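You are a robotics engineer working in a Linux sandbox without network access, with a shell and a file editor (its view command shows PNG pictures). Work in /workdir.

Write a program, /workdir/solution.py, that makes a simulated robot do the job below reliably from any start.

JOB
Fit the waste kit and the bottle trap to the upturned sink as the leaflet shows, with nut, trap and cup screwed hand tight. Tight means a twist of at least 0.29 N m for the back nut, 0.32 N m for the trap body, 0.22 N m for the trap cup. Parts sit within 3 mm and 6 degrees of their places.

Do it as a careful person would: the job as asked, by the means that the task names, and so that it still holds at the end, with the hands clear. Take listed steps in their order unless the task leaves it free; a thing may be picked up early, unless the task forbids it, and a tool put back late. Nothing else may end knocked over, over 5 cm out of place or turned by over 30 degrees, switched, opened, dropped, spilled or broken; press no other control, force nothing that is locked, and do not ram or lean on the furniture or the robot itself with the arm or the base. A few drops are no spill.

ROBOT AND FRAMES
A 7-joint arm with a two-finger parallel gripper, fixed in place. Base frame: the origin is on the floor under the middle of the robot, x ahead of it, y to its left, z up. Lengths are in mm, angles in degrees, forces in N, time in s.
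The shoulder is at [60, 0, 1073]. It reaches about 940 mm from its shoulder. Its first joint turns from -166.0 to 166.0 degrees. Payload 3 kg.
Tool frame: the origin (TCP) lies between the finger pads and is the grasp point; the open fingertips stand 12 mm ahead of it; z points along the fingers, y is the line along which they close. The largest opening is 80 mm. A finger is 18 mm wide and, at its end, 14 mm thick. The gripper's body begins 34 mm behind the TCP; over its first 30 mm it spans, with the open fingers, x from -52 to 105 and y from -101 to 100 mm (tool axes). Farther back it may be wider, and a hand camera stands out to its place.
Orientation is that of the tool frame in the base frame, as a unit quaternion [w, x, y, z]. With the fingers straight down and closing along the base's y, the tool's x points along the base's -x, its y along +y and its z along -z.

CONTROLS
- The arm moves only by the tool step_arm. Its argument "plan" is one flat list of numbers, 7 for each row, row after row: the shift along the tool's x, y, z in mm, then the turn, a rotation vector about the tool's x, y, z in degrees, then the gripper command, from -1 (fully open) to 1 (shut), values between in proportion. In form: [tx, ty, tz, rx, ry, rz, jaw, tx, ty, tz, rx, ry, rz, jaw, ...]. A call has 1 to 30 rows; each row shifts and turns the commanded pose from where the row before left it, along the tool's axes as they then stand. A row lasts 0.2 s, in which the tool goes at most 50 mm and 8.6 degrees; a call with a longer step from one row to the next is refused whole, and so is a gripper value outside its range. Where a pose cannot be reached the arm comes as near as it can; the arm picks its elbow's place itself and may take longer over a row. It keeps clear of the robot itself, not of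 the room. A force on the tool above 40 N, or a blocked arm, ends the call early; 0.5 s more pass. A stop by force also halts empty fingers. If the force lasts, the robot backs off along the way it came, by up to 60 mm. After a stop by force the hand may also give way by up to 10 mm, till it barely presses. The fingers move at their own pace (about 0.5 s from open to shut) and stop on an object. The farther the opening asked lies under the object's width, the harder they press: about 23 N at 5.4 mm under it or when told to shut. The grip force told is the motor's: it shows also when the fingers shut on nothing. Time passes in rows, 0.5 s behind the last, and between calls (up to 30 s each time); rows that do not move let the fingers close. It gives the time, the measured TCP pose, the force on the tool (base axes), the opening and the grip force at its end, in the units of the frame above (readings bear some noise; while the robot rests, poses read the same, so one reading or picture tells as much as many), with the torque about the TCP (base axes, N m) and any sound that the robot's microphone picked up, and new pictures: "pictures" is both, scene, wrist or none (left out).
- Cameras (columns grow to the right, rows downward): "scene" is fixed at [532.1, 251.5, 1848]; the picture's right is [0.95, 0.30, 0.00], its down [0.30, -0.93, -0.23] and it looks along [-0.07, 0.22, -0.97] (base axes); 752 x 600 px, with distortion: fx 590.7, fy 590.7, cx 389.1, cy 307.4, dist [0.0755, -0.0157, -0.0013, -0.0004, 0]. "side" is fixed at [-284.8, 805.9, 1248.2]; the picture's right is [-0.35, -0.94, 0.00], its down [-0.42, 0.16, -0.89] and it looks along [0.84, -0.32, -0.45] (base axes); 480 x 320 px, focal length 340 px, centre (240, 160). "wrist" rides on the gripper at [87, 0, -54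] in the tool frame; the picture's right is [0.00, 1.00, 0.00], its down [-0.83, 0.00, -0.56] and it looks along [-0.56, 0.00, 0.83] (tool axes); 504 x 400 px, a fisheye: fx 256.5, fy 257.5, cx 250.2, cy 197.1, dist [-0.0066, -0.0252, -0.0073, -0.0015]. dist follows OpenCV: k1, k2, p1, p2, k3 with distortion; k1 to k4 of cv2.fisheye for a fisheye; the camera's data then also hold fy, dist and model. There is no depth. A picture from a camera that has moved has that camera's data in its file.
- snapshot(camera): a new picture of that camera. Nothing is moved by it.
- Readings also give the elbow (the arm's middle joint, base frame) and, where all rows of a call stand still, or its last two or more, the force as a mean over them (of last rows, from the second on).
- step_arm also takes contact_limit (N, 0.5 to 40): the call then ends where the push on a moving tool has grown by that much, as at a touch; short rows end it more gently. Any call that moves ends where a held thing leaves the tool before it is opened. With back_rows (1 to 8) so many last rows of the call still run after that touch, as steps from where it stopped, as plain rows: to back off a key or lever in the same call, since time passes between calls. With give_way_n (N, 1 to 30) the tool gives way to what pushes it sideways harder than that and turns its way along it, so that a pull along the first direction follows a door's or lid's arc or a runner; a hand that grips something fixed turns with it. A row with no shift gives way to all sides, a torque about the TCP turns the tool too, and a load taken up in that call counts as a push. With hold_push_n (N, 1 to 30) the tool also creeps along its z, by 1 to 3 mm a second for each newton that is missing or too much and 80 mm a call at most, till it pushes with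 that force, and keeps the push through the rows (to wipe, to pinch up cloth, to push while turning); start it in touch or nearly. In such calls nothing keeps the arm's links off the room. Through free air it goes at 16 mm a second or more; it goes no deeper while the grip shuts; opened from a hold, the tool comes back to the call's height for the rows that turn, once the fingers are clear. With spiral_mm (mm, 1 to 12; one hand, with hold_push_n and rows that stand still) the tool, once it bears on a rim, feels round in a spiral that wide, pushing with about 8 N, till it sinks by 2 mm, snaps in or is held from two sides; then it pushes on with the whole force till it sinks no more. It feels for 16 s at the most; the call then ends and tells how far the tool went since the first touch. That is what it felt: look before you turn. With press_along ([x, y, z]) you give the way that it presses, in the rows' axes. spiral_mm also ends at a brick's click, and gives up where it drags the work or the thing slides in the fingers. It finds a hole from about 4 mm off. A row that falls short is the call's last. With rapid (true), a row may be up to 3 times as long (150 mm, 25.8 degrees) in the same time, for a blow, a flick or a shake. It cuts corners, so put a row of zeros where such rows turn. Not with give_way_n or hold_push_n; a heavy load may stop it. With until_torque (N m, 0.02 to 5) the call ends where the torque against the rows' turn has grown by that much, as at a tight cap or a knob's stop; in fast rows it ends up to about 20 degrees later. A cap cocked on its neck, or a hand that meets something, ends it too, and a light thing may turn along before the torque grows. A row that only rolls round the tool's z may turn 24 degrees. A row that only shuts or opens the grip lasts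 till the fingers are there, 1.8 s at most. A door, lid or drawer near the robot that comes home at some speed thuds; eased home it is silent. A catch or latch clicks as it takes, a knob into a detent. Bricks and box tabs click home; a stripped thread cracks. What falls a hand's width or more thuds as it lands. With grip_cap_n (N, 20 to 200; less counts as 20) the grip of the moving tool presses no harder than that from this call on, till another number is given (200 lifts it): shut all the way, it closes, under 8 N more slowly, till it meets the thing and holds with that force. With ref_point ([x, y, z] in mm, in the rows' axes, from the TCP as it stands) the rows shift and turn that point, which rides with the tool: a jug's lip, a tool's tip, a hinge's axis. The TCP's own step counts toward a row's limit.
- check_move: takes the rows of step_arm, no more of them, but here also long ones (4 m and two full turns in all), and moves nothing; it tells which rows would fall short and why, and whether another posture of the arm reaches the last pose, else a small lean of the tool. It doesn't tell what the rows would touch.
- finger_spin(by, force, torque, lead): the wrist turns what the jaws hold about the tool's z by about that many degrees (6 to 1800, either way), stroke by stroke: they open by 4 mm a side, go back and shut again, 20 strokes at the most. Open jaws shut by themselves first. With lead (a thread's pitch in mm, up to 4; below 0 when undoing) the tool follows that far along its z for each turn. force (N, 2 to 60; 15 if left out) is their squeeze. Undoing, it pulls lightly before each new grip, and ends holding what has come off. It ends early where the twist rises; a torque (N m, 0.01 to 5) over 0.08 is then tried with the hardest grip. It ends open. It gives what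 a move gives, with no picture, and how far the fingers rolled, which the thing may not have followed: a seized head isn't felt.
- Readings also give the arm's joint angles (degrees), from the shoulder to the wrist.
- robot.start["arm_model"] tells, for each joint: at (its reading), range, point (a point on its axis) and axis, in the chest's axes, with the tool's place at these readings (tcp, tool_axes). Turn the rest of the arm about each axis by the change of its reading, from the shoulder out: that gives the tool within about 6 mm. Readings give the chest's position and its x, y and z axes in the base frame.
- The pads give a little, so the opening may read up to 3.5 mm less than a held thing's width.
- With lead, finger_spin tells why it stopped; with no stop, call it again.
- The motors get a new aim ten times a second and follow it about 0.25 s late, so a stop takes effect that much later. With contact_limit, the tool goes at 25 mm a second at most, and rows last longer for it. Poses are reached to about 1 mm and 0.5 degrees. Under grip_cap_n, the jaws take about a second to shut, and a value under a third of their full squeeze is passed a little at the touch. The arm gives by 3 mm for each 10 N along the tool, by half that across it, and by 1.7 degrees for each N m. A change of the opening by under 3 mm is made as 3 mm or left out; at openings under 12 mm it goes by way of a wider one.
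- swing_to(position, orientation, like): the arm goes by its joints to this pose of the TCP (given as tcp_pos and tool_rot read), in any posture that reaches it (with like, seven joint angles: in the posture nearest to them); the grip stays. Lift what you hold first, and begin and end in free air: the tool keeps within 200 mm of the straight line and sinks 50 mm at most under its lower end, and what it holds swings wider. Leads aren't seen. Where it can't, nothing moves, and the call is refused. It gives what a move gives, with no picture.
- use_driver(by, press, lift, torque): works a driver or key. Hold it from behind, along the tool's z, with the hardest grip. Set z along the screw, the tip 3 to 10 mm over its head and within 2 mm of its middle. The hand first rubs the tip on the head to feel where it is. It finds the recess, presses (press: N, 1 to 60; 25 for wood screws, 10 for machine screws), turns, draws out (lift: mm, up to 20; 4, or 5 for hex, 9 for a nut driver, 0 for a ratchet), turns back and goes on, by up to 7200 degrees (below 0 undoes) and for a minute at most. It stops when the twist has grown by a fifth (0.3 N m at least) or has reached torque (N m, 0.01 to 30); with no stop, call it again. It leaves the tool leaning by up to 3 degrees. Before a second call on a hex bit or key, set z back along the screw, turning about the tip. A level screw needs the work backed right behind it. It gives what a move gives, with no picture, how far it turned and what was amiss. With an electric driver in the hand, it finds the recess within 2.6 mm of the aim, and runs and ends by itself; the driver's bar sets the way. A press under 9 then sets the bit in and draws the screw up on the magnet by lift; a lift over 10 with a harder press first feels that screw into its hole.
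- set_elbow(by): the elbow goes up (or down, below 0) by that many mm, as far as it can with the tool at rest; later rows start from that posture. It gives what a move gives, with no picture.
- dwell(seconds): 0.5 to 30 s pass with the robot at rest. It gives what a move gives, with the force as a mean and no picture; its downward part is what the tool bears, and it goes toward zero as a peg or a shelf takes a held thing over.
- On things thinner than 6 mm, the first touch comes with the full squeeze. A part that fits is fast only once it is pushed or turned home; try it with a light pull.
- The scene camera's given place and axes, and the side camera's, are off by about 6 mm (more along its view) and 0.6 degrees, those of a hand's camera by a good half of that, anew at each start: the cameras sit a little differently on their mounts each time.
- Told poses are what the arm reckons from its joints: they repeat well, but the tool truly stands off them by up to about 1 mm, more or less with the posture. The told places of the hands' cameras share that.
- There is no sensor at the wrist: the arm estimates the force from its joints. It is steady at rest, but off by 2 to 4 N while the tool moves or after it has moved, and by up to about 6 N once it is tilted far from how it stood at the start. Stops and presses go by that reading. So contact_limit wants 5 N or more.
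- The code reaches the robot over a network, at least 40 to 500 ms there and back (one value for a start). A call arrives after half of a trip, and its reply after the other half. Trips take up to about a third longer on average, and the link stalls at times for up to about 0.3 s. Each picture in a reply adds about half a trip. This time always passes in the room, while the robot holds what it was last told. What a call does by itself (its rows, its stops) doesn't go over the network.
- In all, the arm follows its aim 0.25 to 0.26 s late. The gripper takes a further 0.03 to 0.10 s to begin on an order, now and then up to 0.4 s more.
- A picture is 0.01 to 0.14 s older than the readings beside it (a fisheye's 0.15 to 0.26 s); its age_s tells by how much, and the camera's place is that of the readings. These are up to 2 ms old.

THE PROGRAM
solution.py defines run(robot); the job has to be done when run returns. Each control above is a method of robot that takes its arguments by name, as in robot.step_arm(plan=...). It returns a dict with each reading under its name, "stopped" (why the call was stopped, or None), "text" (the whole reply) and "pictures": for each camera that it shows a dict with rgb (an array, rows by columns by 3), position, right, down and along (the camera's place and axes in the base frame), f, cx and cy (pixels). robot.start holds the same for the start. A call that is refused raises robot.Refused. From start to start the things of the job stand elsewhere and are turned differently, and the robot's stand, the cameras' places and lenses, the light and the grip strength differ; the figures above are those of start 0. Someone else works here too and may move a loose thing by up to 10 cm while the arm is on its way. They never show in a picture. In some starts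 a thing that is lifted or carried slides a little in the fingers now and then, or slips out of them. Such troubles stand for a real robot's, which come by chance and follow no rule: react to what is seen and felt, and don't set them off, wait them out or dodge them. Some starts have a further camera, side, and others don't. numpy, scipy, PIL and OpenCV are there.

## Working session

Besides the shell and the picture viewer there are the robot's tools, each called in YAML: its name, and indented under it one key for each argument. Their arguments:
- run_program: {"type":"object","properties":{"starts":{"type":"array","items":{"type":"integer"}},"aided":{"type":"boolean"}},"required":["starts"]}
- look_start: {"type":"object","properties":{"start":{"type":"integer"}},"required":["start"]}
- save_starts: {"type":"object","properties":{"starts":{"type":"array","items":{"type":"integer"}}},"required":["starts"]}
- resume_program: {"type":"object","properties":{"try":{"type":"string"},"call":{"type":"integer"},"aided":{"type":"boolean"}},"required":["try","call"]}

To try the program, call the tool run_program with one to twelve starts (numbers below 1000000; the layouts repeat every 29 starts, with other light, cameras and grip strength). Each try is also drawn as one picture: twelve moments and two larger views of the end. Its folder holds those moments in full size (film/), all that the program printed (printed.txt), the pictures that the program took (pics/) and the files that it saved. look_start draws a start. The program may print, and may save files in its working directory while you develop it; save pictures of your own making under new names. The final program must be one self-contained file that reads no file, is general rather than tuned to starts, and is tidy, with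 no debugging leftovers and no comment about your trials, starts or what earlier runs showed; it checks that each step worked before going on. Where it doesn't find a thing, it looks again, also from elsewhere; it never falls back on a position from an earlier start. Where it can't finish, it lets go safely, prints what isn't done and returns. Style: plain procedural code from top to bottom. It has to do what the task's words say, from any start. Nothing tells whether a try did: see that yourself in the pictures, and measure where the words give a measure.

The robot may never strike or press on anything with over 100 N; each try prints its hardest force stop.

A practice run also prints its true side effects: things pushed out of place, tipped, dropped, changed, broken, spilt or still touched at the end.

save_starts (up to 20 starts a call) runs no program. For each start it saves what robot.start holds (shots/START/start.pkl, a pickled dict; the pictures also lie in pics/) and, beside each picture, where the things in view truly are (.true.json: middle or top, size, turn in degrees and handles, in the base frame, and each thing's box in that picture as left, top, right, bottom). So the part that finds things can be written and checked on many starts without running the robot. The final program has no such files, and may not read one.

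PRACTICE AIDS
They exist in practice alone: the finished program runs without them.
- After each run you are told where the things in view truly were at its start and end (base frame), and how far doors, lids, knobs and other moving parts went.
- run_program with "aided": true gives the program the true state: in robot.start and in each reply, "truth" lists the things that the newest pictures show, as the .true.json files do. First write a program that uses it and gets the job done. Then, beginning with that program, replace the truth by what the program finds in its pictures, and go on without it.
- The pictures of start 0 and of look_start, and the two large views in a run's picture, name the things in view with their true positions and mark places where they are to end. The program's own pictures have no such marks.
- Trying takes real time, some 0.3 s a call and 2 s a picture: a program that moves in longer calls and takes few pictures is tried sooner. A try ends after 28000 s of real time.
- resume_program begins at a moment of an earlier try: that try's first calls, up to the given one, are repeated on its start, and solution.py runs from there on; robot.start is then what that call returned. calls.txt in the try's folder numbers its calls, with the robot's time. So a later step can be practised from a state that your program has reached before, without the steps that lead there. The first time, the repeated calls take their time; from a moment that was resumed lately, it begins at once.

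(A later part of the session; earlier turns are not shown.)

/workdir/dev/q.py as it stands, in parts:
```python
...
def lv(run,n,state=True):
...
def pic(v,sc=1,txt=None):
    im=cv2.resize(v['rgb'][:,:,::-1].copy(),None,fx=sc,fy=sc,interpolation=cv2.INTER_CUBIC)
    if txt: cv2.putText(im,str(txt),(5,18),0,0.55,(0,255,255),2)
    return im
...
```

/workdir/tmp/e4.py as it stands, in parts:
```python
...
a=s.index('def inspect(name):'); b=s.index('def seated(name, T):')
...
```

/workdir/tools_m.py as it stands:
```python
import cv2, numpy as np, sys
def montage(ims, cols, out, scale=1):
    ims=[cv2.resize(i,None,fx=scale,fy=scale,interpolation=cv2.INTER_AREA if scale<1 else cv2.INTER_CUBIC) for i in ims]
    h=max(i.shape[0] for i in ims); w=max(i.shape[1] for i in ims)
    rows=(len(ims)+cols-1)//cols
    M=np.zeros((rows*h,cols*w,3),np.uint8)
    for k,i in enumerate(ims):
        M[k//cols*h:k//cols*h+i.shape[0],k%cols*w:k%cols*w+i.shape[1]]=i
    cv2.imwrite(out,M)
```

```bash
cd /workdir && cat src/p6*; cat dev/hooks.py
```

```text
# ---------------------------------------------------------------- handling a part

def load():
    """The pose of the held part."""
    return S['tool'] @ S['grip']


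def on_sink(T):
    return inv(S['sink']) @ T


def holds(name):
    """Whether the fingers stand as far apart as they do on that part."""
    return abs(S['opening'] - WIDTH[name]) < 2.5


def check_grip():
    """Makes sure that the part is still in the fingers, and measures how it sits there.

    Gives the picture and the share of the part's outline that was found in it.
    """
    name, v = S['held'], look()
    if S['reply']['stopped'] or not holds(name):
        raise RuntimeError(f'the {name} is not in the fingers')
    share, T = fit(SHAPE[name], load(), [v], (0.7, 0.7, 0.7, 3, 3, 3))
    if name in (SEAL, CUP_SEAL) and share > 0.42:  # a soft ring bends in the grip, which would mislead a closer fit
        return v, share
    slid = S['grip']
    for mm, reaches in ((6, FAR), (2.5, NEAR)):
        jolts = [shift(x, 0, z) @ turn('y', 2 * a) for x in (0, mm, -mm) for z in (0, mm, -mm) for a in (0, mm, -mm)]
        better, U = best(fit(SHAPE[name], S['tool'] @ jolt @ slid, [v], (3, 3, 3, 4, 4, 4), reaches) for jolt in jolts)
        slid = inv(S['tool']) @ U
    if better > share + 0.1:
        share, T = better, U
    if share > 0.35:
        S['grip'] = inv(S['tool']) @ T
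    return v, share


def creep(goal, force=7):
    """Moves the tool slowly towards a pose until it feels a touch twice in one place. Gives how far it still has to go."""
    left = np.inf
    for _ in range(4):
        why = follow([goal], mm=4, contact_limit=force)
        if not why:
            return 0
        if 'as much as was asked' not in why:
            raise RuntimeError(why)
        before, left = left, apart(S['tool'], goal)[0]
        if before - left < 1:
            break
    return left


def grip(name, T):
    """Shuts the fingers on the part at T."""
    S['taken'] = S['tool']
    jaws(0)
    if not -2.5 < S['opening'] - WIDTH[name] < 6:
        raise RuntimeError(f'the fingers have not met the {name}')
    S['held'], S['grip'] = name, inv(S['tool']) @ T
    S['grip'][1, 3] = np.sign(S['grip'][1, 3]) * max(0, GRIPS[name][0][1] - 0.5)  # the pads have drawn it between them


def take(name, T, g):
    """Takes the loose part at T with the grasp g, after a last look at it."""
    jaws(gape(name))
    travel(T @ g @ shift(z=-45))
    share, seen = fit(SHAPE[name], T, [look()], (2, 2, 0.5, 0.5, 0.5, 1), NEAR, neighbours(name, T))
    if share < 0.38 or apart(T, seen)[0] > 5:
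        raise RuntimeError(f'the {name} is no longer where it was')
    goal = seen @ g
    move(goal @ shift(z=-35), mm=10)
    left = creep(goal)
    if left > 5:
        raise RuntimeError(f'something is in the way to the {name}')
    if left:
        move(S['tool'] @ shift(z=-0.7))
    grip(name, seen)
    S['offered'].discard(name)
    move(shift(z=25) @ S['tool'], mm=8)
    check_grip()


def lift_off():
    """Lifts the held part a little on the stack, and tells whether it is free. If the sink comes along, it goes down again."""
    low = S['tool']
    draw_back(shift(z=25) @ low)
    views, others = [look()], [(SHAPE[S['held']], load())]
    stayed, carried = (fit(stack() + PAD, T, views, (2, 2, 0.3, 1, 1, 1), others=others)[0]
                       for T in (S['sink'], S['tool'] @ inv(low) @ S['sink']))
    if carried < max(stayed, 0.35):
        return True
    creep(low)
    return False


def let_go():
    name, S['held'] = S['held'], None
    S['at'][name] = load()
    jaws(WIDTH[name] + 11)


def put_down(goal):
    """Lowers the held part till it stands, with the tool about at the goal, and draws the hand back."""
    move(shift(z=15) @ goal, mm=8)
    creep(shift(z=-6) @ goal)
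    move(shift(z=1) @ S['tool'])
    let_go()
    move(shift(z=20) @ S['tool'] @ shift(z=-30), mm=12)


def relocate(name, spot):
    """Puts the held part down in that pose, and looks how it has come to rest."""
    travel(shift(z=30) @ spot @ inv(S['grip']))
    check_grip()
    put_down(spot @ inv(S['grip']))
    locate(name)


def make_room(name):
    """Puts aside the nearest of the loose parts around one that cannot be grasped. Tells whether there was one."""
    distance = {other: apart(T, S['at'][name])[0] for other, T in S['at'].items() if other != name and other not in S['fitted']}
    for other in sorted(distance, key=distance.get):
        way = distance[other] < 170 and plan(other, aside=True)
        if way:
            take(other, *way[:2])
            relocate(other, way[2])
            return True
    return False


def fetch(name):
    """Takes the part with a grasp that serves to fit it; if there is none, it first puts the part down another way."""
    for _ in range(7):
        if name not in S['at']:
            S['offered'].add(name)  # it may have fallen onto the stack
            raise RuntimeError(f'the {name} is not to be found')
        way = plan(name)
        if not way and make_room(name):
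            continue
        way = way or plan(name, least=-3)
        if not way:
            raise RuntimeError(f'the {name} cannot be grasped where it lies')
        take(name, *way[:2])
        if way[2] is None:
            return
        relocate(name, way[2])
    raise RuntimeError(f'the {name} cannot be brought into a good grasp')


def recover():
    """After a mishap: lays a held part back where it came from, lets go of anything else, and draws the hand back."""
    name = S['held']
    note(S['robot'].dwell(seconds=1.5))  # fingers that have lost their part take a moment to shut
    in_the_air = gaps(S['tool'][None, :3, 3], solids(name))[0] > 13
    held = name and (holds(name) or in_the_air and S['opening'] > 1.5)
    if held and (norm(on_sink(load())[:2, 3]) > 15 or lift_off()):
        draw_back(shift(z=15 if S['tool'][2, 3] < SINK_TOP else 70) @ S['tool'])
        travel(shift(z=30) @ S['taken'])
        put_down(S['taken'])
        S['offered'].discard(name)
        return
    if name:
        S['at'][name], S['held'] = load(), None
    if S['reply']['grasp_force'] > 5:
        jaws(min(80, S['opening'] + 14))
    draw_back(S['tool'] @ shift(z=-45))


# ---------------------------------------------------------------- fitting a part

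HEADINGS = {COLLAR: (-4.5, 4.5), BODY: (-4, 7.5)}  # tightening the cup turns the body back a little
ENTRY = {COLLAR: 31, NUT: 51, BODY: 101, TUBE: 136.5, CUP: 163}  # where a part's middle is when it is to be let go, pushed or turned
THREAD = {NUT: (2.3, 0.35, 0.45), BODY: (2.3, 0.38, 0.54), CUP: (2.7, 0.3, 0.38)}  # the pitch; the twists (N m) to seat and to tighten
SURE = {SEAL: 0.54, WASHER: 0.3, CUP_SEAL: 0.3}  # how good a fit on the stack must be; a shadow can look like the black seal


def find_stack(shape, views, others):
    """Measures the sink's place anew, as it shifts a little under the work. Tells whether it is still about there."""
    slack = 3, 3, 0.1, 0.01, 0.01, 0.7
    share, sink = fit(shape, S['sink'], views, slack, others=others)
    if share < 0.55:
        share, sink = best(fit(shape, S['sink'] @ shift(x, y), views, slack, others=others) for x in (0, 5, -5) for y in (0, 5, -5))
    if share > 0.4:
        S['sink'] = sink
        S['fixtures'] = fixtures()
    return share > 0.4


def line_up(name):
    """Brings the held part over the stack, in line with it, and gives the tool's pose there."""
    poses, cost = hover_costs(name, inv(S['grip'])[None])
    pose = on_sink(poses[cost.argmin()])
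    for _ in range(4):
        hover = S['sink'] @ pose @ inv(S['grip'])
        travel(shift(*unit(hover[:3, 0] * [1, 1, 0]) * -45) @ hover)
        v, share = check_grip()
        if not find_stack(stack(), [v], [(SHAPE[name], load())]):
            raise RuntimeError('the sink is no longer where it was')
        before = S['grip']
        hover = S['sink'] @ pose @ inv(before)
        if share < 0.42 or lean(hover) > 25:
            break
        move(hover, mm=15)
        check_grip()
        distance, angle = apart(before, S['grip'])
        if distance < 1.5 and angle < 3:
            S['grip'] = before
            S['offered'].add(name)
            return hover
    raise RuntimeError(f'the {name} has slid in the fingers')


def drop_on(name):
    """Lets a ring fall over the stack from as low as the inner finger allows."""
    hover = line_up(name)
    tips = apply(hover, np.array([(x, 0, 12) for x in (-9, 9)]))[:, 2].min()
    goal = shift(z=SINK_TOP + stack_top(name) + 2 - tips) @ hover
    move(goal, mm=8)
    settle(goal)
    let_go()


def press(force, **options):
    """Presses the held part straight down."""
    step([np.zeros(6)] * 10, hold_push_n=force, press_along=[float(-x) for x in S['tool'][2, :3]], **options)


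def entered(name, T):
    return T[2, 3] < ENTRY[name] + 2.8


def lower_on(name):
    """Lowers the part over the stack, and feels round for the way in where it meets a rim."""
    for _ in range(3):
        hover = line_up(name)
        move(shift(z=-15) @ hover, mm=8)
        settle(shift(z=-15) @ hover)
        creep(shift(z=ENTRY[name] - (0 if name == COLLAR else 6) - on_sink(hover @ S['grip'])[2, 3]) @ hover)
        if not entered(name, on_sink(load())):
            press(9, spiral_mm=3)
        if entered(name, on_sink(load())) or not lift_off():
            return
        draw_back(shift(z=hover[2, 3] - S['tool'][2, 3]) @ S['tool'])
    raise RuntimeError(f'the {name} does not go on')


def on_axis(height, way):
    """The tool's pose on the stack's axis, straight down, so high over the sink's top, with its x at that heading."""
    return shift(*S['sink'][:2, 3], SINK_TOP + height) @ turn('z', way) @ DOWN


def grip_height(name, T):
    """How high over the sink's top the TCP holds the part that is at T on the stack."""
    return max(T[2, 3] + GRIPS[name][0][2] + 12, stack_top(name) - 30)


def wind_back(name, by):
    """Rolls the open hand back if the arm's last joint has no room for a stroke: else the elbow would swing out."""
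    way, roll = np.sign(by), S['reply']['joint angles'][6] - S['range'][:, 6].mean()
    if way * roll + min(abs(by), 145) > 140:
        jaws(WIDTH[name] + 14)
        if step([(0, 0, 0, 0, 0, (-75 * way - roll) / 14)] * 14)['stopped']:
            raise RuntimeError(S['reply']['stopped'])


def spin(name, by, torque):
    """Turns the part between the fingers. Tells whether it stopped at that twist or, undoing, whether it has come off."""
    wind_back(name, by)
    why = note(S['robot'].finger_spin(by=by, force=20, torque=torque, lead=np.sign(by) * THREAD[name][0]))['stopped'] or ''
    S['jaw'] = 1 - min(S['opening'], 80) / 40
    if why and by > 0 and 'torque asked' not in why:
        raise RuntimeError(why)
    return ('torque asked' if by > 0 else 'come off') in why


def screw(name):
    """Screws home the part between the fingers, and tightens it by a short turn: slipping fingers would drag the sink."""
    if not any(spin(name, by, THREAD[name][1]) for by in (60, 800, 800, 800)):
        raise RuntimeError(f'the {name} does not take on its thread')
    S['stops'][name] += 1
    S['stops'][name] += spin(name, 35, THREAD[name][2])


def tight(name):
    """A screwed part counts as tight once it has stood two twists."""
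    return name not in THREAD or S['stops'][name] > 1


def rise(name):
    """Draws the open hand up off the stack."""
    draw_back(shift(z=max(15, SINK_TOP + max(stack_top(name), SEAT[name] + half_height(name)) + 30 - S['tool'][2, 3])) @ S['tool'])


def set_on(name):
    """Puts the held part on the stack and brings it home."""
    if name in RINGS:
        drop_on(name)
    else:
        lower_on(name)
    if name == TUBE:
        press(20)
    if name in (COLLAR, TUBE):
        let_go()
    if name in THREAD:
        goal = on_axis(grip_height(name, on_sink(load())), heading(S['tool']))
        distance, angle = apart(S['tool'], goal)
        if distance > 2 or angle > 2.5:
            let_go()
            move(goal, mm=5)
            settle(goal)
        S['at'][name], S['held'] = load(), None
        screw(name)
    rise(name)


def inspect(name):
    """Looks at the stack from three sides. Gives the part's pose on it, in the sink's frame, or None if it is not there."""
    for _ in range(2):
        seat = S['sink'] @ shift(z=SEAT[name])
        views = look_around(seat[:3, 3] + [0, 0, half_height(name)], 3)
        if find_stack(stack() + PAD, views, [(SHAPE[name], seat)]):
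            break
        find_sink()
    if name not in S['offered']:
        return None
    quality, T = fit_on_stack(name, views)
    return T if quality > SURE.get(name, 0.43) else None


def hanging(name, views):
    """The tilted poses on the stack in which the pictures show most of a ring's colour."""
    poses = np.array([turn('z', a) @ turn('y', b) @ shift(x) for a in range(0, 360, 15) for b in range(15, 66, 10) for x in (-5, 0, 5, 10)])
    poses = np.concatenate([S['sink'] @ shift(z=z) @ poses for z in np.arange(SEAT[name], stack_top(name) + 4, 3)])
    W = apply(poses, circle(GRIPS[name][0][1], 0, 4)[0])
    alike = sum(sample(likeness(v, name), project(v, W)).mean(1) for v in views)
    return poses[np.argsort(-alike)[:12]]


def fit_on_stack(name, views):
    """The best fit of a part that sits or hangs on the stack: its quality, and its pose in the sink's frame."""
    others = [(stack(), S['sink'])]
    starts = [S['sink'] @ shift(z=z) for z in np.arange(SEAT[name], stack_top(name) + half_height(name) + 3, 5)]
    fits = [judge(name, T, views, (2, 2, 3, 3, 3, 3), others, NEAR) for T in starts]
    quality, T = best(fits)
    if quality < 0.5 or name in KEYED or not seated(name, on_sink(T)):
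        fits.append(best_fit(name, starts[::2], views, others))
        if name in RINGS:
            fits += [judge(name, T, views, (4, 4, 4, 8, 8, 8), others) for T in hanging(name, views)]
    return best((quality * credible(name, quality, on_sink(T)), on_sink(T)) for quality, T in fits)


def credible(name, quality, T):
    """Whether to believe a fit at T on the stack: a seated ring shows clearly, and no other part dips below its seat."""
    if name in RINGS:
        return norm(T[:2, 3]) < 15 and (quality > 0.45 or lean(T) > 10)
    return norm(T[:2, 3]) < 15 and T[2, 3] - 30 * np.sin(np.radians(lean(T))) > SEAT[name] - 5


def seated(name, T):
    """Whether a part at T in the sink's frame is in its place."""
    aligned = name not in KEYED or HEADINGS[name][0] < heading(T) < HEADINGS[name][1]
    return norm(T[:2, 3]) < 2.5 and -5 < T[2, 3] - SEAT[name] < 2.8 and lean(T) < 4.5 and aligned


# ---------------------------------------------------------------- mending

def come_down(name, height, way, opening, force=7):
    """Comes down on the stack's axis with the fingers so far apart, to that height or a touch. Gives what is left to go."""
    poses = np.array([on_axis(height, way), on_axis(height, way + 180)])
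    goal = poses[np.abs(postures(poses)[0][:, 6] + 60).argmin()]
    over = shift(z=max(SINK_TOP + stack_top(name), apply(S['at'][name], hull(name))[:, 2].max()) + 20 - goal[2, 3]) @ goal
    travel(over)
    jaws(opening)
    settle(over)
    return creep(goal, force)


def free_ring(name, T):
    """Pinches a ring that hangs on the stack, lets it fall again from level over the middle, and strokes it down."""
    (inner, _), (outer, _) = SHAPE[name][0][1][:2]
    normal = T[:3, 2] * np.sign(T[2, 2])
    way = heading(S['sink']) + np.degrees(np.arctan2(normal[1], normal[0]))
    come_down(name, max(T[2, 3] + 5, SEAT[name] + 12, stack_top(name) - 30), way, 76)
    jaws(2 * outer - 3)
    ring_pose, up = shift(*apply(S['sink'], T[:3, 3])), shift(z=9)
    levelling = nudge(np.r_[0, 0, 0, unit(np.cross(S['sink'][:3, :3] @ normal, [0, 0, 1])) * min(lean(T), 20)])
    follow([up @ S['tool'], up @ shift(*S['sink'][:2, 3], ring_pose[2, 3]) @ levelling @ inv(ring_pose) @ S['tool']], mm=8)
    jaws(2 * outer + 10)
    rise(name)
    come_down(name, grip_height(name, shift(z=SEAT[name] + 8)), way + 90, 2 * inner + 2)


def take_off(name, T):
    """Takes the part between the fingers off the stack again; it is unscrewed first if need be."""
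    S['stops'][name] = 0
    if name in THREAD and entered(name, T):
        if not any(spin(name, -800, 0.7) for _ in range(4)):
            raise RuntimeError(f'the {name} does not come off its thread')
        T = on_sink(S['tool'] @ DOWN @ shift(z=-GRIPS[name][0][2] - 12))
    grip(name, S['sink'] @ T)
    poses = free_poses(name)
    spot = poses[(effort(name, poses, inv(S['grip'])[None])[:, 0] + np.linspace(0, 3, len(poses))).argmin()]
    S['taken'] = spot @ inv(S['grip'])
    recover()


def mend(name, T):
    """Puts right a part that is on the stack at T, but not in its place or not tight."""
    if name in RINGS:
        free_ring(name, T)
    elif name == TUBE:
        come_down(name, SEAT[TUBE] + half_height(TUBE), heading(S['sink']) + 90, 20, 25)
    elif come_down(name, grip_height(name, T), heading(S['sink'] @ T) + (90 if name == BODY else 0), 80) > 3:
        raise RuntimeError(f'the fingers do not get round the {name}')
    elif not tight(name) and entered(name, T) and lean(T) < 5:
        screw(name)
    else:
        return take_off(name, T)
    rise(name)


# ---------------------------------------------------------------- the job

def install(name):
    """Fits one part. After each try it looks where things are now, and goes on from there."""
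    mishap = False
    for attempt in range(12):
        try:
            if mishap:
                recover()
            mishap, T = False, inspect(name) if attempt else None
            if T is None:
                for other in PARTS[PARTS.index(name):]:
                    if attempt or other not in S['at']:
                        locate(other)
                fetch(name)
                set_on(name)
                continue
            S['at'][name] = S['sink'] @ T
            if seated(name, T) and tight(name):
                S['fitted'][name] = shift(z=SEAT[name]) @ turn('z', heading(T))
                return
            mend(name, T)
        except (RuntimeError, S['robot'].Refused) as why:
            print(f'{name}: {why}')
            mishap = True
            if S['knocks'] > 2:
                break
    if mishap:
        recover()
    raise RuntimeError(f'the {name} could not be fitted')


def run(robot):
    S.update(robot=robot, jaw=-1, held=None, at={}, fitted={}, offered=set(), stops=dict.fromkeys(PARTS, 0), fixtures=[], knocks=0)
    learn_arm(robot.start)
    note(robot.start)
    try:
        find_sink()
        for name in PARTS:
            install(name)
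        park(near_side())
    except (RuntimeError, robot.Refused) as why:
        print(f'Stopped: {why}. Not fitted:', ', '.join(name for name in PARTS if name not in S['fitted']) or 'nothing')
        if S['held']:
            follow([shift(z=BOARD - S['tool'][2, 3]) @ S['tool']], mm=4, contact_limit=8)
            let_go()
        draw_back(shift(z=80) @ S['tool'])


# ================= dev hooks =================
import pickle as _pk, time as _tm, traceback as _tb, copy as _cp
np.set_printoptions(suppress=True, linewidth=220, precision=1)
_L = {'n': 0, 'truth': {}, 'depth': 0, 'calls': 0}
def _log(*a):
    with open('log.txt', 'a') as f: print(f"{S['reply']['t'] if 'reply' in S else 0:6.0f} c{_L['calls']:<4d}" + ' ' * _L['depth'], *a, file=f)
def _ps(T):
    return 'None' if T is None else f"{T[:3, 3].round(1)} h{heading(T):.1f} l{np.degrees(np.arccos(np.clip(T[2, 2], -1, 1))):.1f}"
def _tr(n):
    t = _L['truth'].get(n)
    return f"TRUE {t['centre']} y{t['yaw']} t{t['tilt']}" if t else ''
def _er(n, T):
    t = _L['truth'].get(n)
    if not t or T is None: return ''
    c = apply(T, np.array([{COLLAR: 17.4, BODY: 15.3}.get(n, 0), 0, 0]))
    return f"err {(c - t['centre']).round(1)} y{t['yaw']} t{t['tilt']}"
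_note = note
def note(r):
    _L['calls'] += 1
    for t in r.get('truth') or []: _L['truth'][t['name']] = t
    out = _note(r)
    if r.get('stopped') and 'as much as was asked' not in r['stopped'] and 'torque asked' not in r['stopped']: _log('  STOP', r['stopped'][:70], S['tool'][:3, 3], 'F', r['wrist_force'])
    snd = [l for l in r.get('text', '').split('\n') if 'sound' in l or 'heard' in l]
    if snd: _log('  SOUND', snd)
    return out
_look = look
def look(name='wrist'):
    v = _look(name); _L['n'] += 1
    d = {k: x for k, x in v.items() if k not in ('img', 'log', 'rgb')}
    d['png'] = cv2.imencode('.png', v['rgb'])[1]
    d['truth'] = S['reply'].get('truth')
    d['S'] = {k: x for k, x in S.items() if k not in ('robot', 'reply', 'scene')}
    d['joints'] = S['reply']['joint angles']
    _pk.dump(d, open(f"v{_L['n']:03d}.pkl", 'wb'))
    return v
def _wrap(fn, after):
    f = globals()[fn]
    def w(*a, **k):
        _L['depth'] += 1
        try: r = f(*a, **k)
        except Exception as e:
            _L['depth'] -= 1; _log(f'!! {fn} {a[0] if a and isinstance(a[0], str) else ""}: {type(e).__name__} {e}'[:200], 'q', _L.get('q'), 'w', S['opening'], f"v{_L['n']}"); raise
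        _L['depth'] -= 1
        if after:
            m = after(r, *a, **k)
            if m is not None: _log(fn, m, f"v{_L['n']}")
        return r
    globals()[fn] = w
_best = best
def best(fits):
    r = _best(fits); _L['q'] = round(float(r[0]), 2); return r
_judge = judge
def judge(*a, **k):
    r = _judge(*a, **k); _L['q'] = round(float(r[0]), 2); return r
_fit = fit
def fit(*a, **k):
    r = _fit(*a, **k); _L['share'] = round(float(r[0]), 2); return r
def _desc(r, name, **k):
    if r is None: return f'{name} NO GRASP {k}'
    T, g, P = r; W = T @ g; Q, m = postures(W[None])
    s = f"{name} tilt{np.degrees(np.arccos(np.clip(-g[2, 2], -1, 1))):.0f} lean{lean(W):.0f} m{m[0]:.0f} room{clearance(W[None], Q, gape(name), solids(name))[0]:.1f} z{g[2, 3]:.0f}"
    if P is not None: s += f" -> {(inv(S['board']) @ P)[:2, 3].round()} {'up' if P[2, 2] > .9 else 'LYING' if abs(P[2, 2]) < .9 else 'DOWN'} lean{lean(P @ g):.0f}"
    return s
_wrap('calibrate', lambda r, *a: f"{r} {_ps(S['sink'])} {S['off']['wrist']}")
_wrap('locate', lambda r, n: f"{n} q{_L['q']} {_ps(S['at'].get(n))} {_er(n, S['at'].get(n))}")
_wrap('plan', _desc)
_wrap('check_grip', lambda r: f"s{r[1]:.2f} w{S['opening']} {_ps(S['grip'])} {_er(S['held'], load())}")
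_wrap('take', None)
_wrap('put_down', lambda r, g: f"{_ps(S['tool'])}")
_wrap('find_stack', lambda r, *a: f"s{_L['share']} {_ps(S['sink'])} {_tr('upturned sink')}")
_wrap('creep', lambda r, g, *a: f"left {r:.1f} " + (f"part {_ps(on_sink(load()))}" if S['held'] else ''))
_wrap('spin', lambda r, *a: f"{a} {r} {[l for l in S['reply']['text'].split(chr(10)) if 'roll' in l]} {on_sink(S['tool'])[:3, 3]} w{S['opening']} j{np.round(S['reply']['joint angles'])}")
_wrap('inspect', lambda r, n: f"{n} q{_L['q']} {_ps(r)} {_tr(n)}")
_wrap('recover', lambda r: '')
_wrap('lift_off', lambda r: f'{r} {_tr("upturned sink")}')
_wrap('mend', lambda r, n, T: n)
_wrap('travel', None)
_wrap('come_down', lambda r, *a: f"{a} left {r:.1f} {_ps(on_sink(S['tool']))}")
_wrap('press', lambda r, *a, **k: f"{a} {k} part {_ps(on_sink(load()))} F{S['reply']['wrist_force']} w{S['opening']} {[l for l in S['reply']['text'].split(chr(10)) if 'touch' in l or 'spiral' in l]}")
_wrap('rise', lambda r, n: f"{on_sink(S['tool'])[:3, 3]}")
_wrap('let_go', lambda r: f"{on_sink(S['tool'])[:3, 3]} F{S['reply']['wrist_force']}")
_wrap('install', lambda r, n: f'=== {n} DONE cpu {_tm.process_time():.0f}')
_run = run
def run(robot):
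    try: _run(robot)
    except Exception:
        _log(_tb.format_exc()); print(_tb.format_exc()[-600:])
    _log('END', list(S['fitted']))
```

```bash
cd /workdir && grep -n "" runs/041_start202/log.txt | sed -n '1,200p' | cut -c1-230 | awk '/back nut DONE/{f=1} f' | head -70; grep "locate cup seal" runs/041_start202/log.txt | cut -c1-200 | head -20
```

```text
67:   608 c189  install === back nut DONE cpu 83 v54
68:   608 c189   plan trap body tilt68 lean45 m36 room3.1 z46 -> [ 320. -120.] up lean68 v54
69:   636 c196    creep left 0.0  v55
70:   640 c199    check_grip s0.63 w52.4 [41.6  0.3 23.3] h102.8 l112.3 err [ 0.6 -1.2 -0.5] y31.0 t110 v56
71:   653 c202   check_grip s0.69 w52.4 [42.8  0.4 22.1] h102.2 l109.5 err [ 0.3 -0.2  1. ] y102.0 t2 v57
72:   660 c205    creep left 7.0 part [ 318.2 -152.3  -55.5] h149.5 l0.3 v57
73:   661 c207    let_go [ 318.5 -158.9   -6.7] F[-0.9, 0.0, -0.3] v57
74:   663 c208   put_down [620.7 115.6 874.8] h-131.5 l109.5 v57
75:   682 c214   locate trap body q0.74 [644.3 139.  795.9] h104.0 l0.0 err [-0.4 -0.1  0.9] y104.0 t0 v59
76:   682 c214   plan trap body tilt0 lean0 m18 room70.1 z46 v59
77:   700 c219    creep left 0.0  v60
78:   704 c222    check_grip s0.82 w53.0 [-0.3  0.5 46.1] h-90.4 l179.5 err [-0.9 -1.2  0.2] y104.0 t0 v61
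79:   707 c223      STOP stopped in row 5: the held thing left the tool; the commanded pose is  [644.  138.7 988.4] F [1.2, -0.9, -1.3]
80:   707 c223   !! travel : RuntimeError stopped in row 5: the held thing left the tool; the commanded pose is now the measured one q 0.83 w 0.0 v61
81:   712 c226   recover  v61
82:   729 c232    find_stack s0.8 [528.9 474.4 852. ] h-45.2 l0.0 TRUE [531.0, 472.0, 835.0] y-45.0 t0 v64
83:   729 c232   inspect trap body q0.83 None TRUE [560.0, 148.0, 771.0] y55.0 t86 v64
84:   790 c244   locate trap body q0.71 [550.4 134.9 769.7] h54.6 l85.5 err [-0.7 -0.7 -0. ] y55.0 t86 v69
85:   806 c248   locate dip tube q0.88 [851.  282.  789.6] h-45.7 l0.0 err [0.  0.  0.6] y69.0 t0 v71
86:   879 c269   locate cup seal q0.06 None  v78
87:   896 c273   locate trap cup q0.78 [743.8 194.4 777.6] h-45.7 l0.0 err [-0.2  0.4  0.6] y-148.0 t0 v80
88:   896 c273   plan trap body tilt30 lean56 m26 room12.6 z48 -> [260.  40.] up lean30 v80
89:   918 c279    creep left 0.0  v81
90:   922 c282    check_grip s0.78 w52.7 [23.4  0.5 44.3] h-89.5 l149.1 err [-1.2 -1.  -1.6] y54.0 t87 v82
91:   933 c285   check_grip s0.71 w52.7 [23.6  0.5 43.9] h-89.2 l148.3 err [-1.9  0.2  0.4] y44.0 t1 v83
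92:   939 c288    creep left 6.8 part [259.7   7.5 -55.7] h89.6 l0.2 v83
93:   941 c290    let_go [262.5   8.5  -5.2] F[-0.8, -3.7, -2.2] v83
94:   943 c291   put_down [731.1 282.  892.7] h-44.9 l148.3 v83
95:   952 c295   locate trap body q0.72 [717.3 295.3 796. ] h44.2 l0.0 err [-0.8 -0.   1. ] y44.0 t0 v85
96:   952 c295   plan trap body tilt0 lean0 m48 room13.5 z46 v85
97:   967 c300    creep left 0.0  v86
98:   971 c303    check_grip s0.81 w53.0 [-1.4  0.1 46.1] h-90.2 l179.5 err [-1.  -0.3 -0.7] y44.0 t0 v87
99:   979 c305   check_grip s0.81 w53.0 [-1.  -0.6 46.1] h-90.1 l179.6 err [-0.1  1.3  0.1] y-46.0 t0 v88
100:   979 c305   find_stack s0.65 [529.  474.8 852. ] h-45.3 l0.0 TRUE [531.0, 472.0, 835.0] y-45.0 t0 v88
101:   984 c307   check_grip s0.83 w53.0 [-1.2 -0.6 46.4] h-90.1 l179.4 err [-0.1  0.8 -0.6] y-46.0 t0 v89
102:   993 c313   creep left 6.1 part [  0.2   0.3 101.1] h0.3 l0.1 v89
103:   999 c314   spin ('trap body', 60, 0.38) False ['fingers rolled: 60.0'] [ -0.3  -0.5 146.8] w68.3 j[ 57.  25. -14.  95.   7.  61.  56.] v89
104:  1057 c317   spin ('trap body', 800, 0.38) False ['fingers rolled: 800.0'] [  0.2  -0.4 142.3] w68.3 j[ 31.  26.  17.  96.  -8.  60. -30.] v89
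105:  1079 c320   spin ('trap body', 800, 0.38) True ['fingers rolled: 184.0'] [ -0.2  -0.2 140.8] w67.3 j[38. 25.  8. 96. -4. 60. 38.] v89
106:  1092 c321   spin ('trap body', 35, 0.54) True ['fingers rolled: 14.0'] [ -0.4  -0.4 140.8] w67.7 j[40. 25.  6. 96. -2. 60. 55.] v89
107:  1094 c322   rise [ -0.3  -0.6 168. ] v89
108:  1108 c329    find_stack s0.74 [528.7 474.7 852. ] h-45.2 l0.0 TRUE [531.0, 472.0, 835.0] y-45.0 t0 v92
109:  1108 c329   inspect trap body q0.65 [-0.1  0.  94.9] h2.0 l0.3 TRUE [541.0, 464.0, 947.0] y-43.0 t0 v92
110:  1108 c329  install === trap body DONE cpu 187 v92
111:  1183 c347   locate cup seal q0.01 None  v99
112:  1183 c347   plan dip tube tilt38 lean38 m16 room43.9 z39 -> [260.  40.] up lean38 v99
113:  1206 c353    creep left 0.0  v100
114:  1210 c356    check_grip s0.92 w32.0 [-21.3   0.1  32.8] h114.6 l142.4 err [-0.6  0.6 -0. ] y68.0 t0 v101
115:  1216 c358   check_grip s0.90 w32.0 [-21.1   0.2  32.6] h114.6 l142.4 err [-0.6  0.7 -0.1] y68.0 t0 v102
116:  1221 c361    creep left 6.2 part [260.4   7.1 -62.4] h-1.0 l0.4 v102
117:  1223 c363    let_go [262.    3.6 -22.7] F[0.2, -1.1, -1.0] v102
118:  1224 c364   put_down [711.6 273.5 872.6] h73.6 l142.6 v102
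119:  1236 c368   locate dip tube q0.89 [715.9 294.1 789.7] h-45.7 l0.0 err [-0.1  0.1  0.7] y68.0 t0 v104
120:  1236 c368   plan dip tube tilt0 lean0 m48 room11.8 z36 v104
121:  1248 c374    creep left 0.0  v105
122:  1252 c377    check_grip s0.82 w32.0 [ 0.1  0.2 35.9] h-0.3 l179.6 err [-0.4  0.3  0.2] y68.0 t0 v106
123:  1259 c379   check_grip s0.86 w32.0 [ 0.4 -0.2 36. ] h-0.3 l179.8 err [-0.3  0.3 -0.1] y38.0 t0 v107
124:  1259 c379   find_stack s0.69 [528.4 474.9 852. ] h-45.2 l0.0 TRUE [531.0, 472.0, 835.0] y-45.0 t0 v107
125:  1262 c381   check_grip s0.86 w32.0 [ 0.5 -0.1 36.1] h-0.3 l179.0 err [-0.7  0.4  0.1] y38.0 t0 v108
126:  1269 c385   creep left 0.0 part [ -0.2  -0.1 129.3] h-30.0 l0.1 v108
127:  1272 c386   press (20,) {} part [ -0.2   0.5 122.2] h-30.0 l0.1 F[-3.8, -6.6, 19.6] w32.0 [] v108
128:  1274 c387   let_go [ -0.5   0.5 158.2] F[0.4, -2.3, 1.3] v108
129:  1276 c389   rise [ -0.2   0.1 190.9] v108
130:  1294 c397    find_stack s0.73 [528.8 474.8 852.1] h-45.2 l0.0 TRUE [531.0, 472.0, 835.0] y-45.0 t0 v111
131:  1294 c397   inspect dip tube q0.67 [ -0.   -0.4 122.8] h-0.0 l0.6 TRUE [529.0, 475.0, 975.0] y38.0 t0 v111
132:  1294 c397  install === dip tube DONE cpu 216 v111
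133:  1352 c412   locate cup seal q0.0 None  v116
134:  1359 c414   recover  v116
135:  1375 c421    find_stack s0.75 [528.5 474.7 852.1] h-45.0 l0.0 TRUE [531.0, 472.0, 835.0] y-45.0 t0 v119
136:  1375 c421   inspect cup seal q0.12 None TRUE [554.0, 451.0, 945.0] y-133.0 t90 v119
   177 c47    locate cup seal q0.61 [650.9 223.6 757.1] h-45.7 l0.0 err [ 0.9 -3.4 -4.9] y-45.0 t0 v21
   879 c269   locate cup seal q0.06 None  v78
  1183 c347   locate cup seal q0.01 None  v99
  1352 c412   locate cup seal q0.0 None  v116
  1457 c444   locate cup seal q0.15 None  v126
  1575 c481   locate cup seal q0.13 None  v138
  1684 c514   locate cup seal q0.05 None  v150
  1803 c550   locate cup seal q0.09 None  v162
  1912 c583   locate cup seal q0.07 None  v174
  2028 c617   locate cup seal q0.13 None  v186
  2136 c650   locate cup seal q0.08 None  v198
  2256 c686   locate cup seal q0.08 None  v210
  2370 c719   locate cup seal q0.14 None  v222
  2484 c754   locate cup seal q0.11 None  v234
  2595 c789   locate cup seal q0.06 None  v246
```

```bash
cd /workdir && cat dev/q.py
```

```text
import sys,pickle,glob,json,time,os
sys.path.insert(0,'/workdir')
from tools_m import montage
for f in ('p1','p2','p3','p4','p5','p6'):
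    exec(compile(open(f'/workdir/src/{f}.py').read(),f,'exec'))
np.set_printoptions(suppress=True, linewidth=200, precision=2)
def lv(run,n,state=True):
    d=pickle.load(open(glob.glob(f'/workdir/runs/{run}*/v{n:03d}.pkl')[0],'rb'))
    d['rgb']=cv2.imdecode(d.pop('png'),1)
    v=view_of(d,d['hand'])
    if state:
        S.clear(); S.update(d['S']); S['reply']={'joint angles':d['joints']}
        if 'leaflet' in S and 'sink' in S: S['fixtures']=fixtures()
    v['truth']={t['name']:t for t in d.get('truth') or []}
    return v
def draw(im,v,shape,T,col,sc=1,gap=2,others=()):
    P,D=outline(shape,apply(inv(T),camera(v)[:3,3]),gap); W=apply(T,P); W=W[unhidden(v,W,others)]
    if len(W)==0: return
    for x,y in (project(v,W)+.5)*sc-.5: 
        if 0<=x<im.shape[1]-1 and 0<=y<im.shape[0]-1: im[int(round(y)),int(round(x))]=col
def pic(v,sc=1,txt=None):
    im=cv2.resize(v['rgb'][:,:,::-1].copy(),None,fx=sc,fy=sc,interpolation=cv2.INTER_CUBIC)
    if txt: cv2.putText(im,str(txt),(5,18),0,0.55,(0,255,255),2)
    return im
def ps(T): return 'None' if T is None else f"{T[:3, 3].round(1)} h{heading(T):.1f} l{np.degrees(np.arccos(np.clip(T[2, 2], -1, 1))):.1f}"
def err(n,T,t):
    return (apply(T,np.array([{COLLAR:17.4,BODY:15.3}.get(n,0),0,0]))-t['centre']).round(1)
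```

```bash
cd /workdir && cat > tmp/a1.py <<'E'
exec(open('/workdir/dev/q.py').read())
for n in range(58,100):
    v=lv('041_start202',n)
    t=v['truth']
    print(n,v['name'],[(k,t[k]['centre'],t[k]['yaw'],t[k]['tilt']) for k in ('cup seal','trap body') if k in t])
ims=[]
for n in (68,69,81,82,84,85):
    v=lv('041_start202',n); ims.append(pic(v,1,n))
montage(ims,3,'/workdir/tmp/a.png') if False else cv2.imwrite('/workdir/tmp/a.png',np.vstack([np.hstack(ims[:3]),np.hstack(ims[3:])]))
E
OMP_NUM_THREADS=1 python tmp/a1.py
```

```text
58 wrist [('cup seal', [650.0, 227.0, 762.0], -45.0, 0), ('trap body', [641.0, 154.0, 795.0], 104.0, 0)]
59 wrist [('cup seal', [650.0, 227.0, 762.0], -45.0, 0), ('trap body', [641.0, 154.0, 795.0], 104.0, 0)]
60 wrist [('cup seal', [650.0, 227.0, 762.0], -45.0, 0), ('trap body', [641.0, 154.0, 795.0], 104.0, 0)]
61 wrist [('cup seal', [650.0, 227.0, 762.0], -45.0, 0), ('trap body', [641.0, 154.0, 820.0], 104.0, 0)]
62 wrist [('cup seal', [570.0, 176.0, 774.0], -70.0, 139), ('trap body', [560.0, 148.0, 771.0], 55.0, 86)]
63 wrist [('cup seal', [570.0, 176.0, 774.0], -70.0, 139), ('trap body', [560.0, 148.0, 771.0], 55.0, 86)]
64 wrist [('cup seal', [570.0, 176.0, 774.0], -70.0, 139), ('trap body', [560.0, 148.0, 771.0], 55.0, 86)]
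65 wrist [('cup seal', [570.0, 176.0, 774.0], -70.0, 139), ('trap body', [560.0, 148.0, 771.0], 55.0, 86)]
66 wrist [('cup seal', [570.0, 176.0, 774.0], -70.0, 139), ('trap body', [560.0, 148.0, 771.0], 55.0, 86)]
67 scene [('cup seal', [570.0, 176.0, 774.0], -70.0, 139), ('trap body', [560.0, 148.0, 771.0], 55.0, 86)]
68 wrist [('cup seal', [570.0, 176.0, 774.0], -70.0, 139), ('trap body', [560.0, 148.0, 771.0], 55.0, 86)]
69 wrist [('cup seal', [570.0, 176.0, 774.0], -70.0, 139), ('trap body', [560.0, 148.0, 771.0], 55.0, 86)]
70 wrist [('cup seal', [570.0, 176.0, 774.0], -70.0, 139), ('trap body', [560.0, 148.0, 771.0], 55.0, 86)]
71 wrist [('cup seal', [570.0, 176.0, 774.0], -70.0, 139), ('trap body', [560.0, 148.0, 771.0], 55.0, 86)]
72 wrist [('cup seal', [570.0, 176.0, 774.0], -70.0, 139), ('trap body', [560.0, 148.0, 771.0], 55.0, 86)]
73 wrist [('cup seal', [570.0, 176.0, 774.0], -70.0, 139), ('trap body', [560.0, 148.0, 771.0], 55.0, 86)]
74 scene [('cup seal', [570.0, 176.0, 774.0], -70.0, 139), ('trap body', [560.0, 148.0, 771.0], 55.0, 86)]
75 wrist [('cup seal', [570.0, 176.0, 774.0], -70.0, 139), ('trap body', [560.0, 148.0, 771.0], 55.0, 86)]
76 wrist [('cup seal', [570.0, 176.0, 774.0], -70.0, 139), ('trap body', [560.0, 148.0, 771.0], 55.0, 86)]
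77 wrist [('cup seal', [570.0, 176.0, 774.0], -70.0, 139), ('trap body', [560.0, 148.0, 771.0], 55.0, 86)]
78 wrist [('cup seal', [570.0, 176.0, 774.0], -70.0, 139), ('trap body', [560.0, 148.0, 771.0], 55.0, 86)]
79 wrist [('cup seal', [570.0, 176.0, 774.0], -70.0, 139), ('trap body', [560.0, 148.0, 771.0], 55.0, 86)]
80 wrist [('cup seal', [570.0, 176.0, 774.0], -70.0, 139), ('trap body', [560.0, 148.0, 771.0], 55.0, 86)]
81 wrist [('cup seal', [570.0, 176.0, 774.0], -70.0, 139), ('trap body', [560.0, 148.0, 771.0], 55.0, 86)]
82 wrist [('cup seal', [563.0, 162.0, 789.0], -45.0, 93), ('trap body', [561.0, 147.0, 797.0], 54.0, 87)]
83 wrist [('cup seal', [744.0, 319.0, 825.0], -57.0, 92), ('trap body', [730.0, 305.0, 826.0], 44.0, 1)]
84 wrist [('cup seal', [742.0, 319.0, 795.0], -57.0, 90), ('trap body', [729.0, 306.0, 795.0], 44.0, 0)]
85 wrist [('cup seal', [742.0, 319.0, 795.0], -57.0, 90), ('trap body', [729.0, 306.0, 795.0], 44.0, 0)]
86 wrist [('cup seal', [742.0, 319.0, 795.0], -57.0, 90), ('trap body', [729.0, 306.0, 795.0], 44.0, 0)]
87 wrist [('cup seal', [741.0, 318.0, 820.0], -57.0, 91), ('trap body', [728.0, 306.0, 821.0], 44.0, 0)]
88 wrist [('cup seal', [585.0, 480.0, 983.0], -146.0, 91), ('trap body', [572.0, 493.0, 983.0], -46.0, 0)]
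89 wrist [('cup seal', [553.0, 450.0, 982.0], -146.0, 91), ('trap body', [540.0, 463.0, 983.0], -46.0, 0)]
90 wrist [('cup seal', [554.0, 451.0, 945.0], -133.0, 90), ('trap body', [541.0, 464.0, 947.0], -43.0, 0)]
91 wrist [('cup seal', [554.0, 451.0, 945.0], -133.0, 90), ('trap body', [541.0, 464.0, 947.0], -43.0, 0)]
92 wrist [('cup seal', [554.0, 451.0, 945.0], -133.0, 90), ('trap body', [541.0, 464.0, 947.0], -43.0, 0)]
93 wrist [('cup seal', [554.0, 451.0, 945.0], -133.0, 90), ('trap body', [541.0, 464.0, 947.0], -43.0, 0)]
94 wrist [('cup seal', [554.0, 451.0, 945.0], -133.0, 90), ('trap body', [541.0, 464.0, 947.0], -43.0, 0)]
95 scene [('cup seal', [554.0, 451.0, 945.0], -133.0, 90), ('trap body', [541.0, 464.0, 947.0], -43.0, 0)]
96 wrist [('cup seal', [554.0, 451.0, 945.0], -133.0, 90), ('trap body', [541.0, 464.0, 947.0], -43.0, 0)]
97 wrist [('cup seal', [554.0, 451.0, 945.0], -133.0, 90), ('trap body', [541.0, 464.0, 947.0], -43.0, 0)]
98 wrist [('cup seal', [554.0, 451.0, 945.0], -133.0, 90), ('trap body', [541.0, 464.0, 947.0], -43.0, 0)]
99 wrist [('cup seal', [554.0, 451.0, 945.0], -133.0, 90), ('trap body', [541.0, 464.0, 947.0], -43.0, 0)]
```

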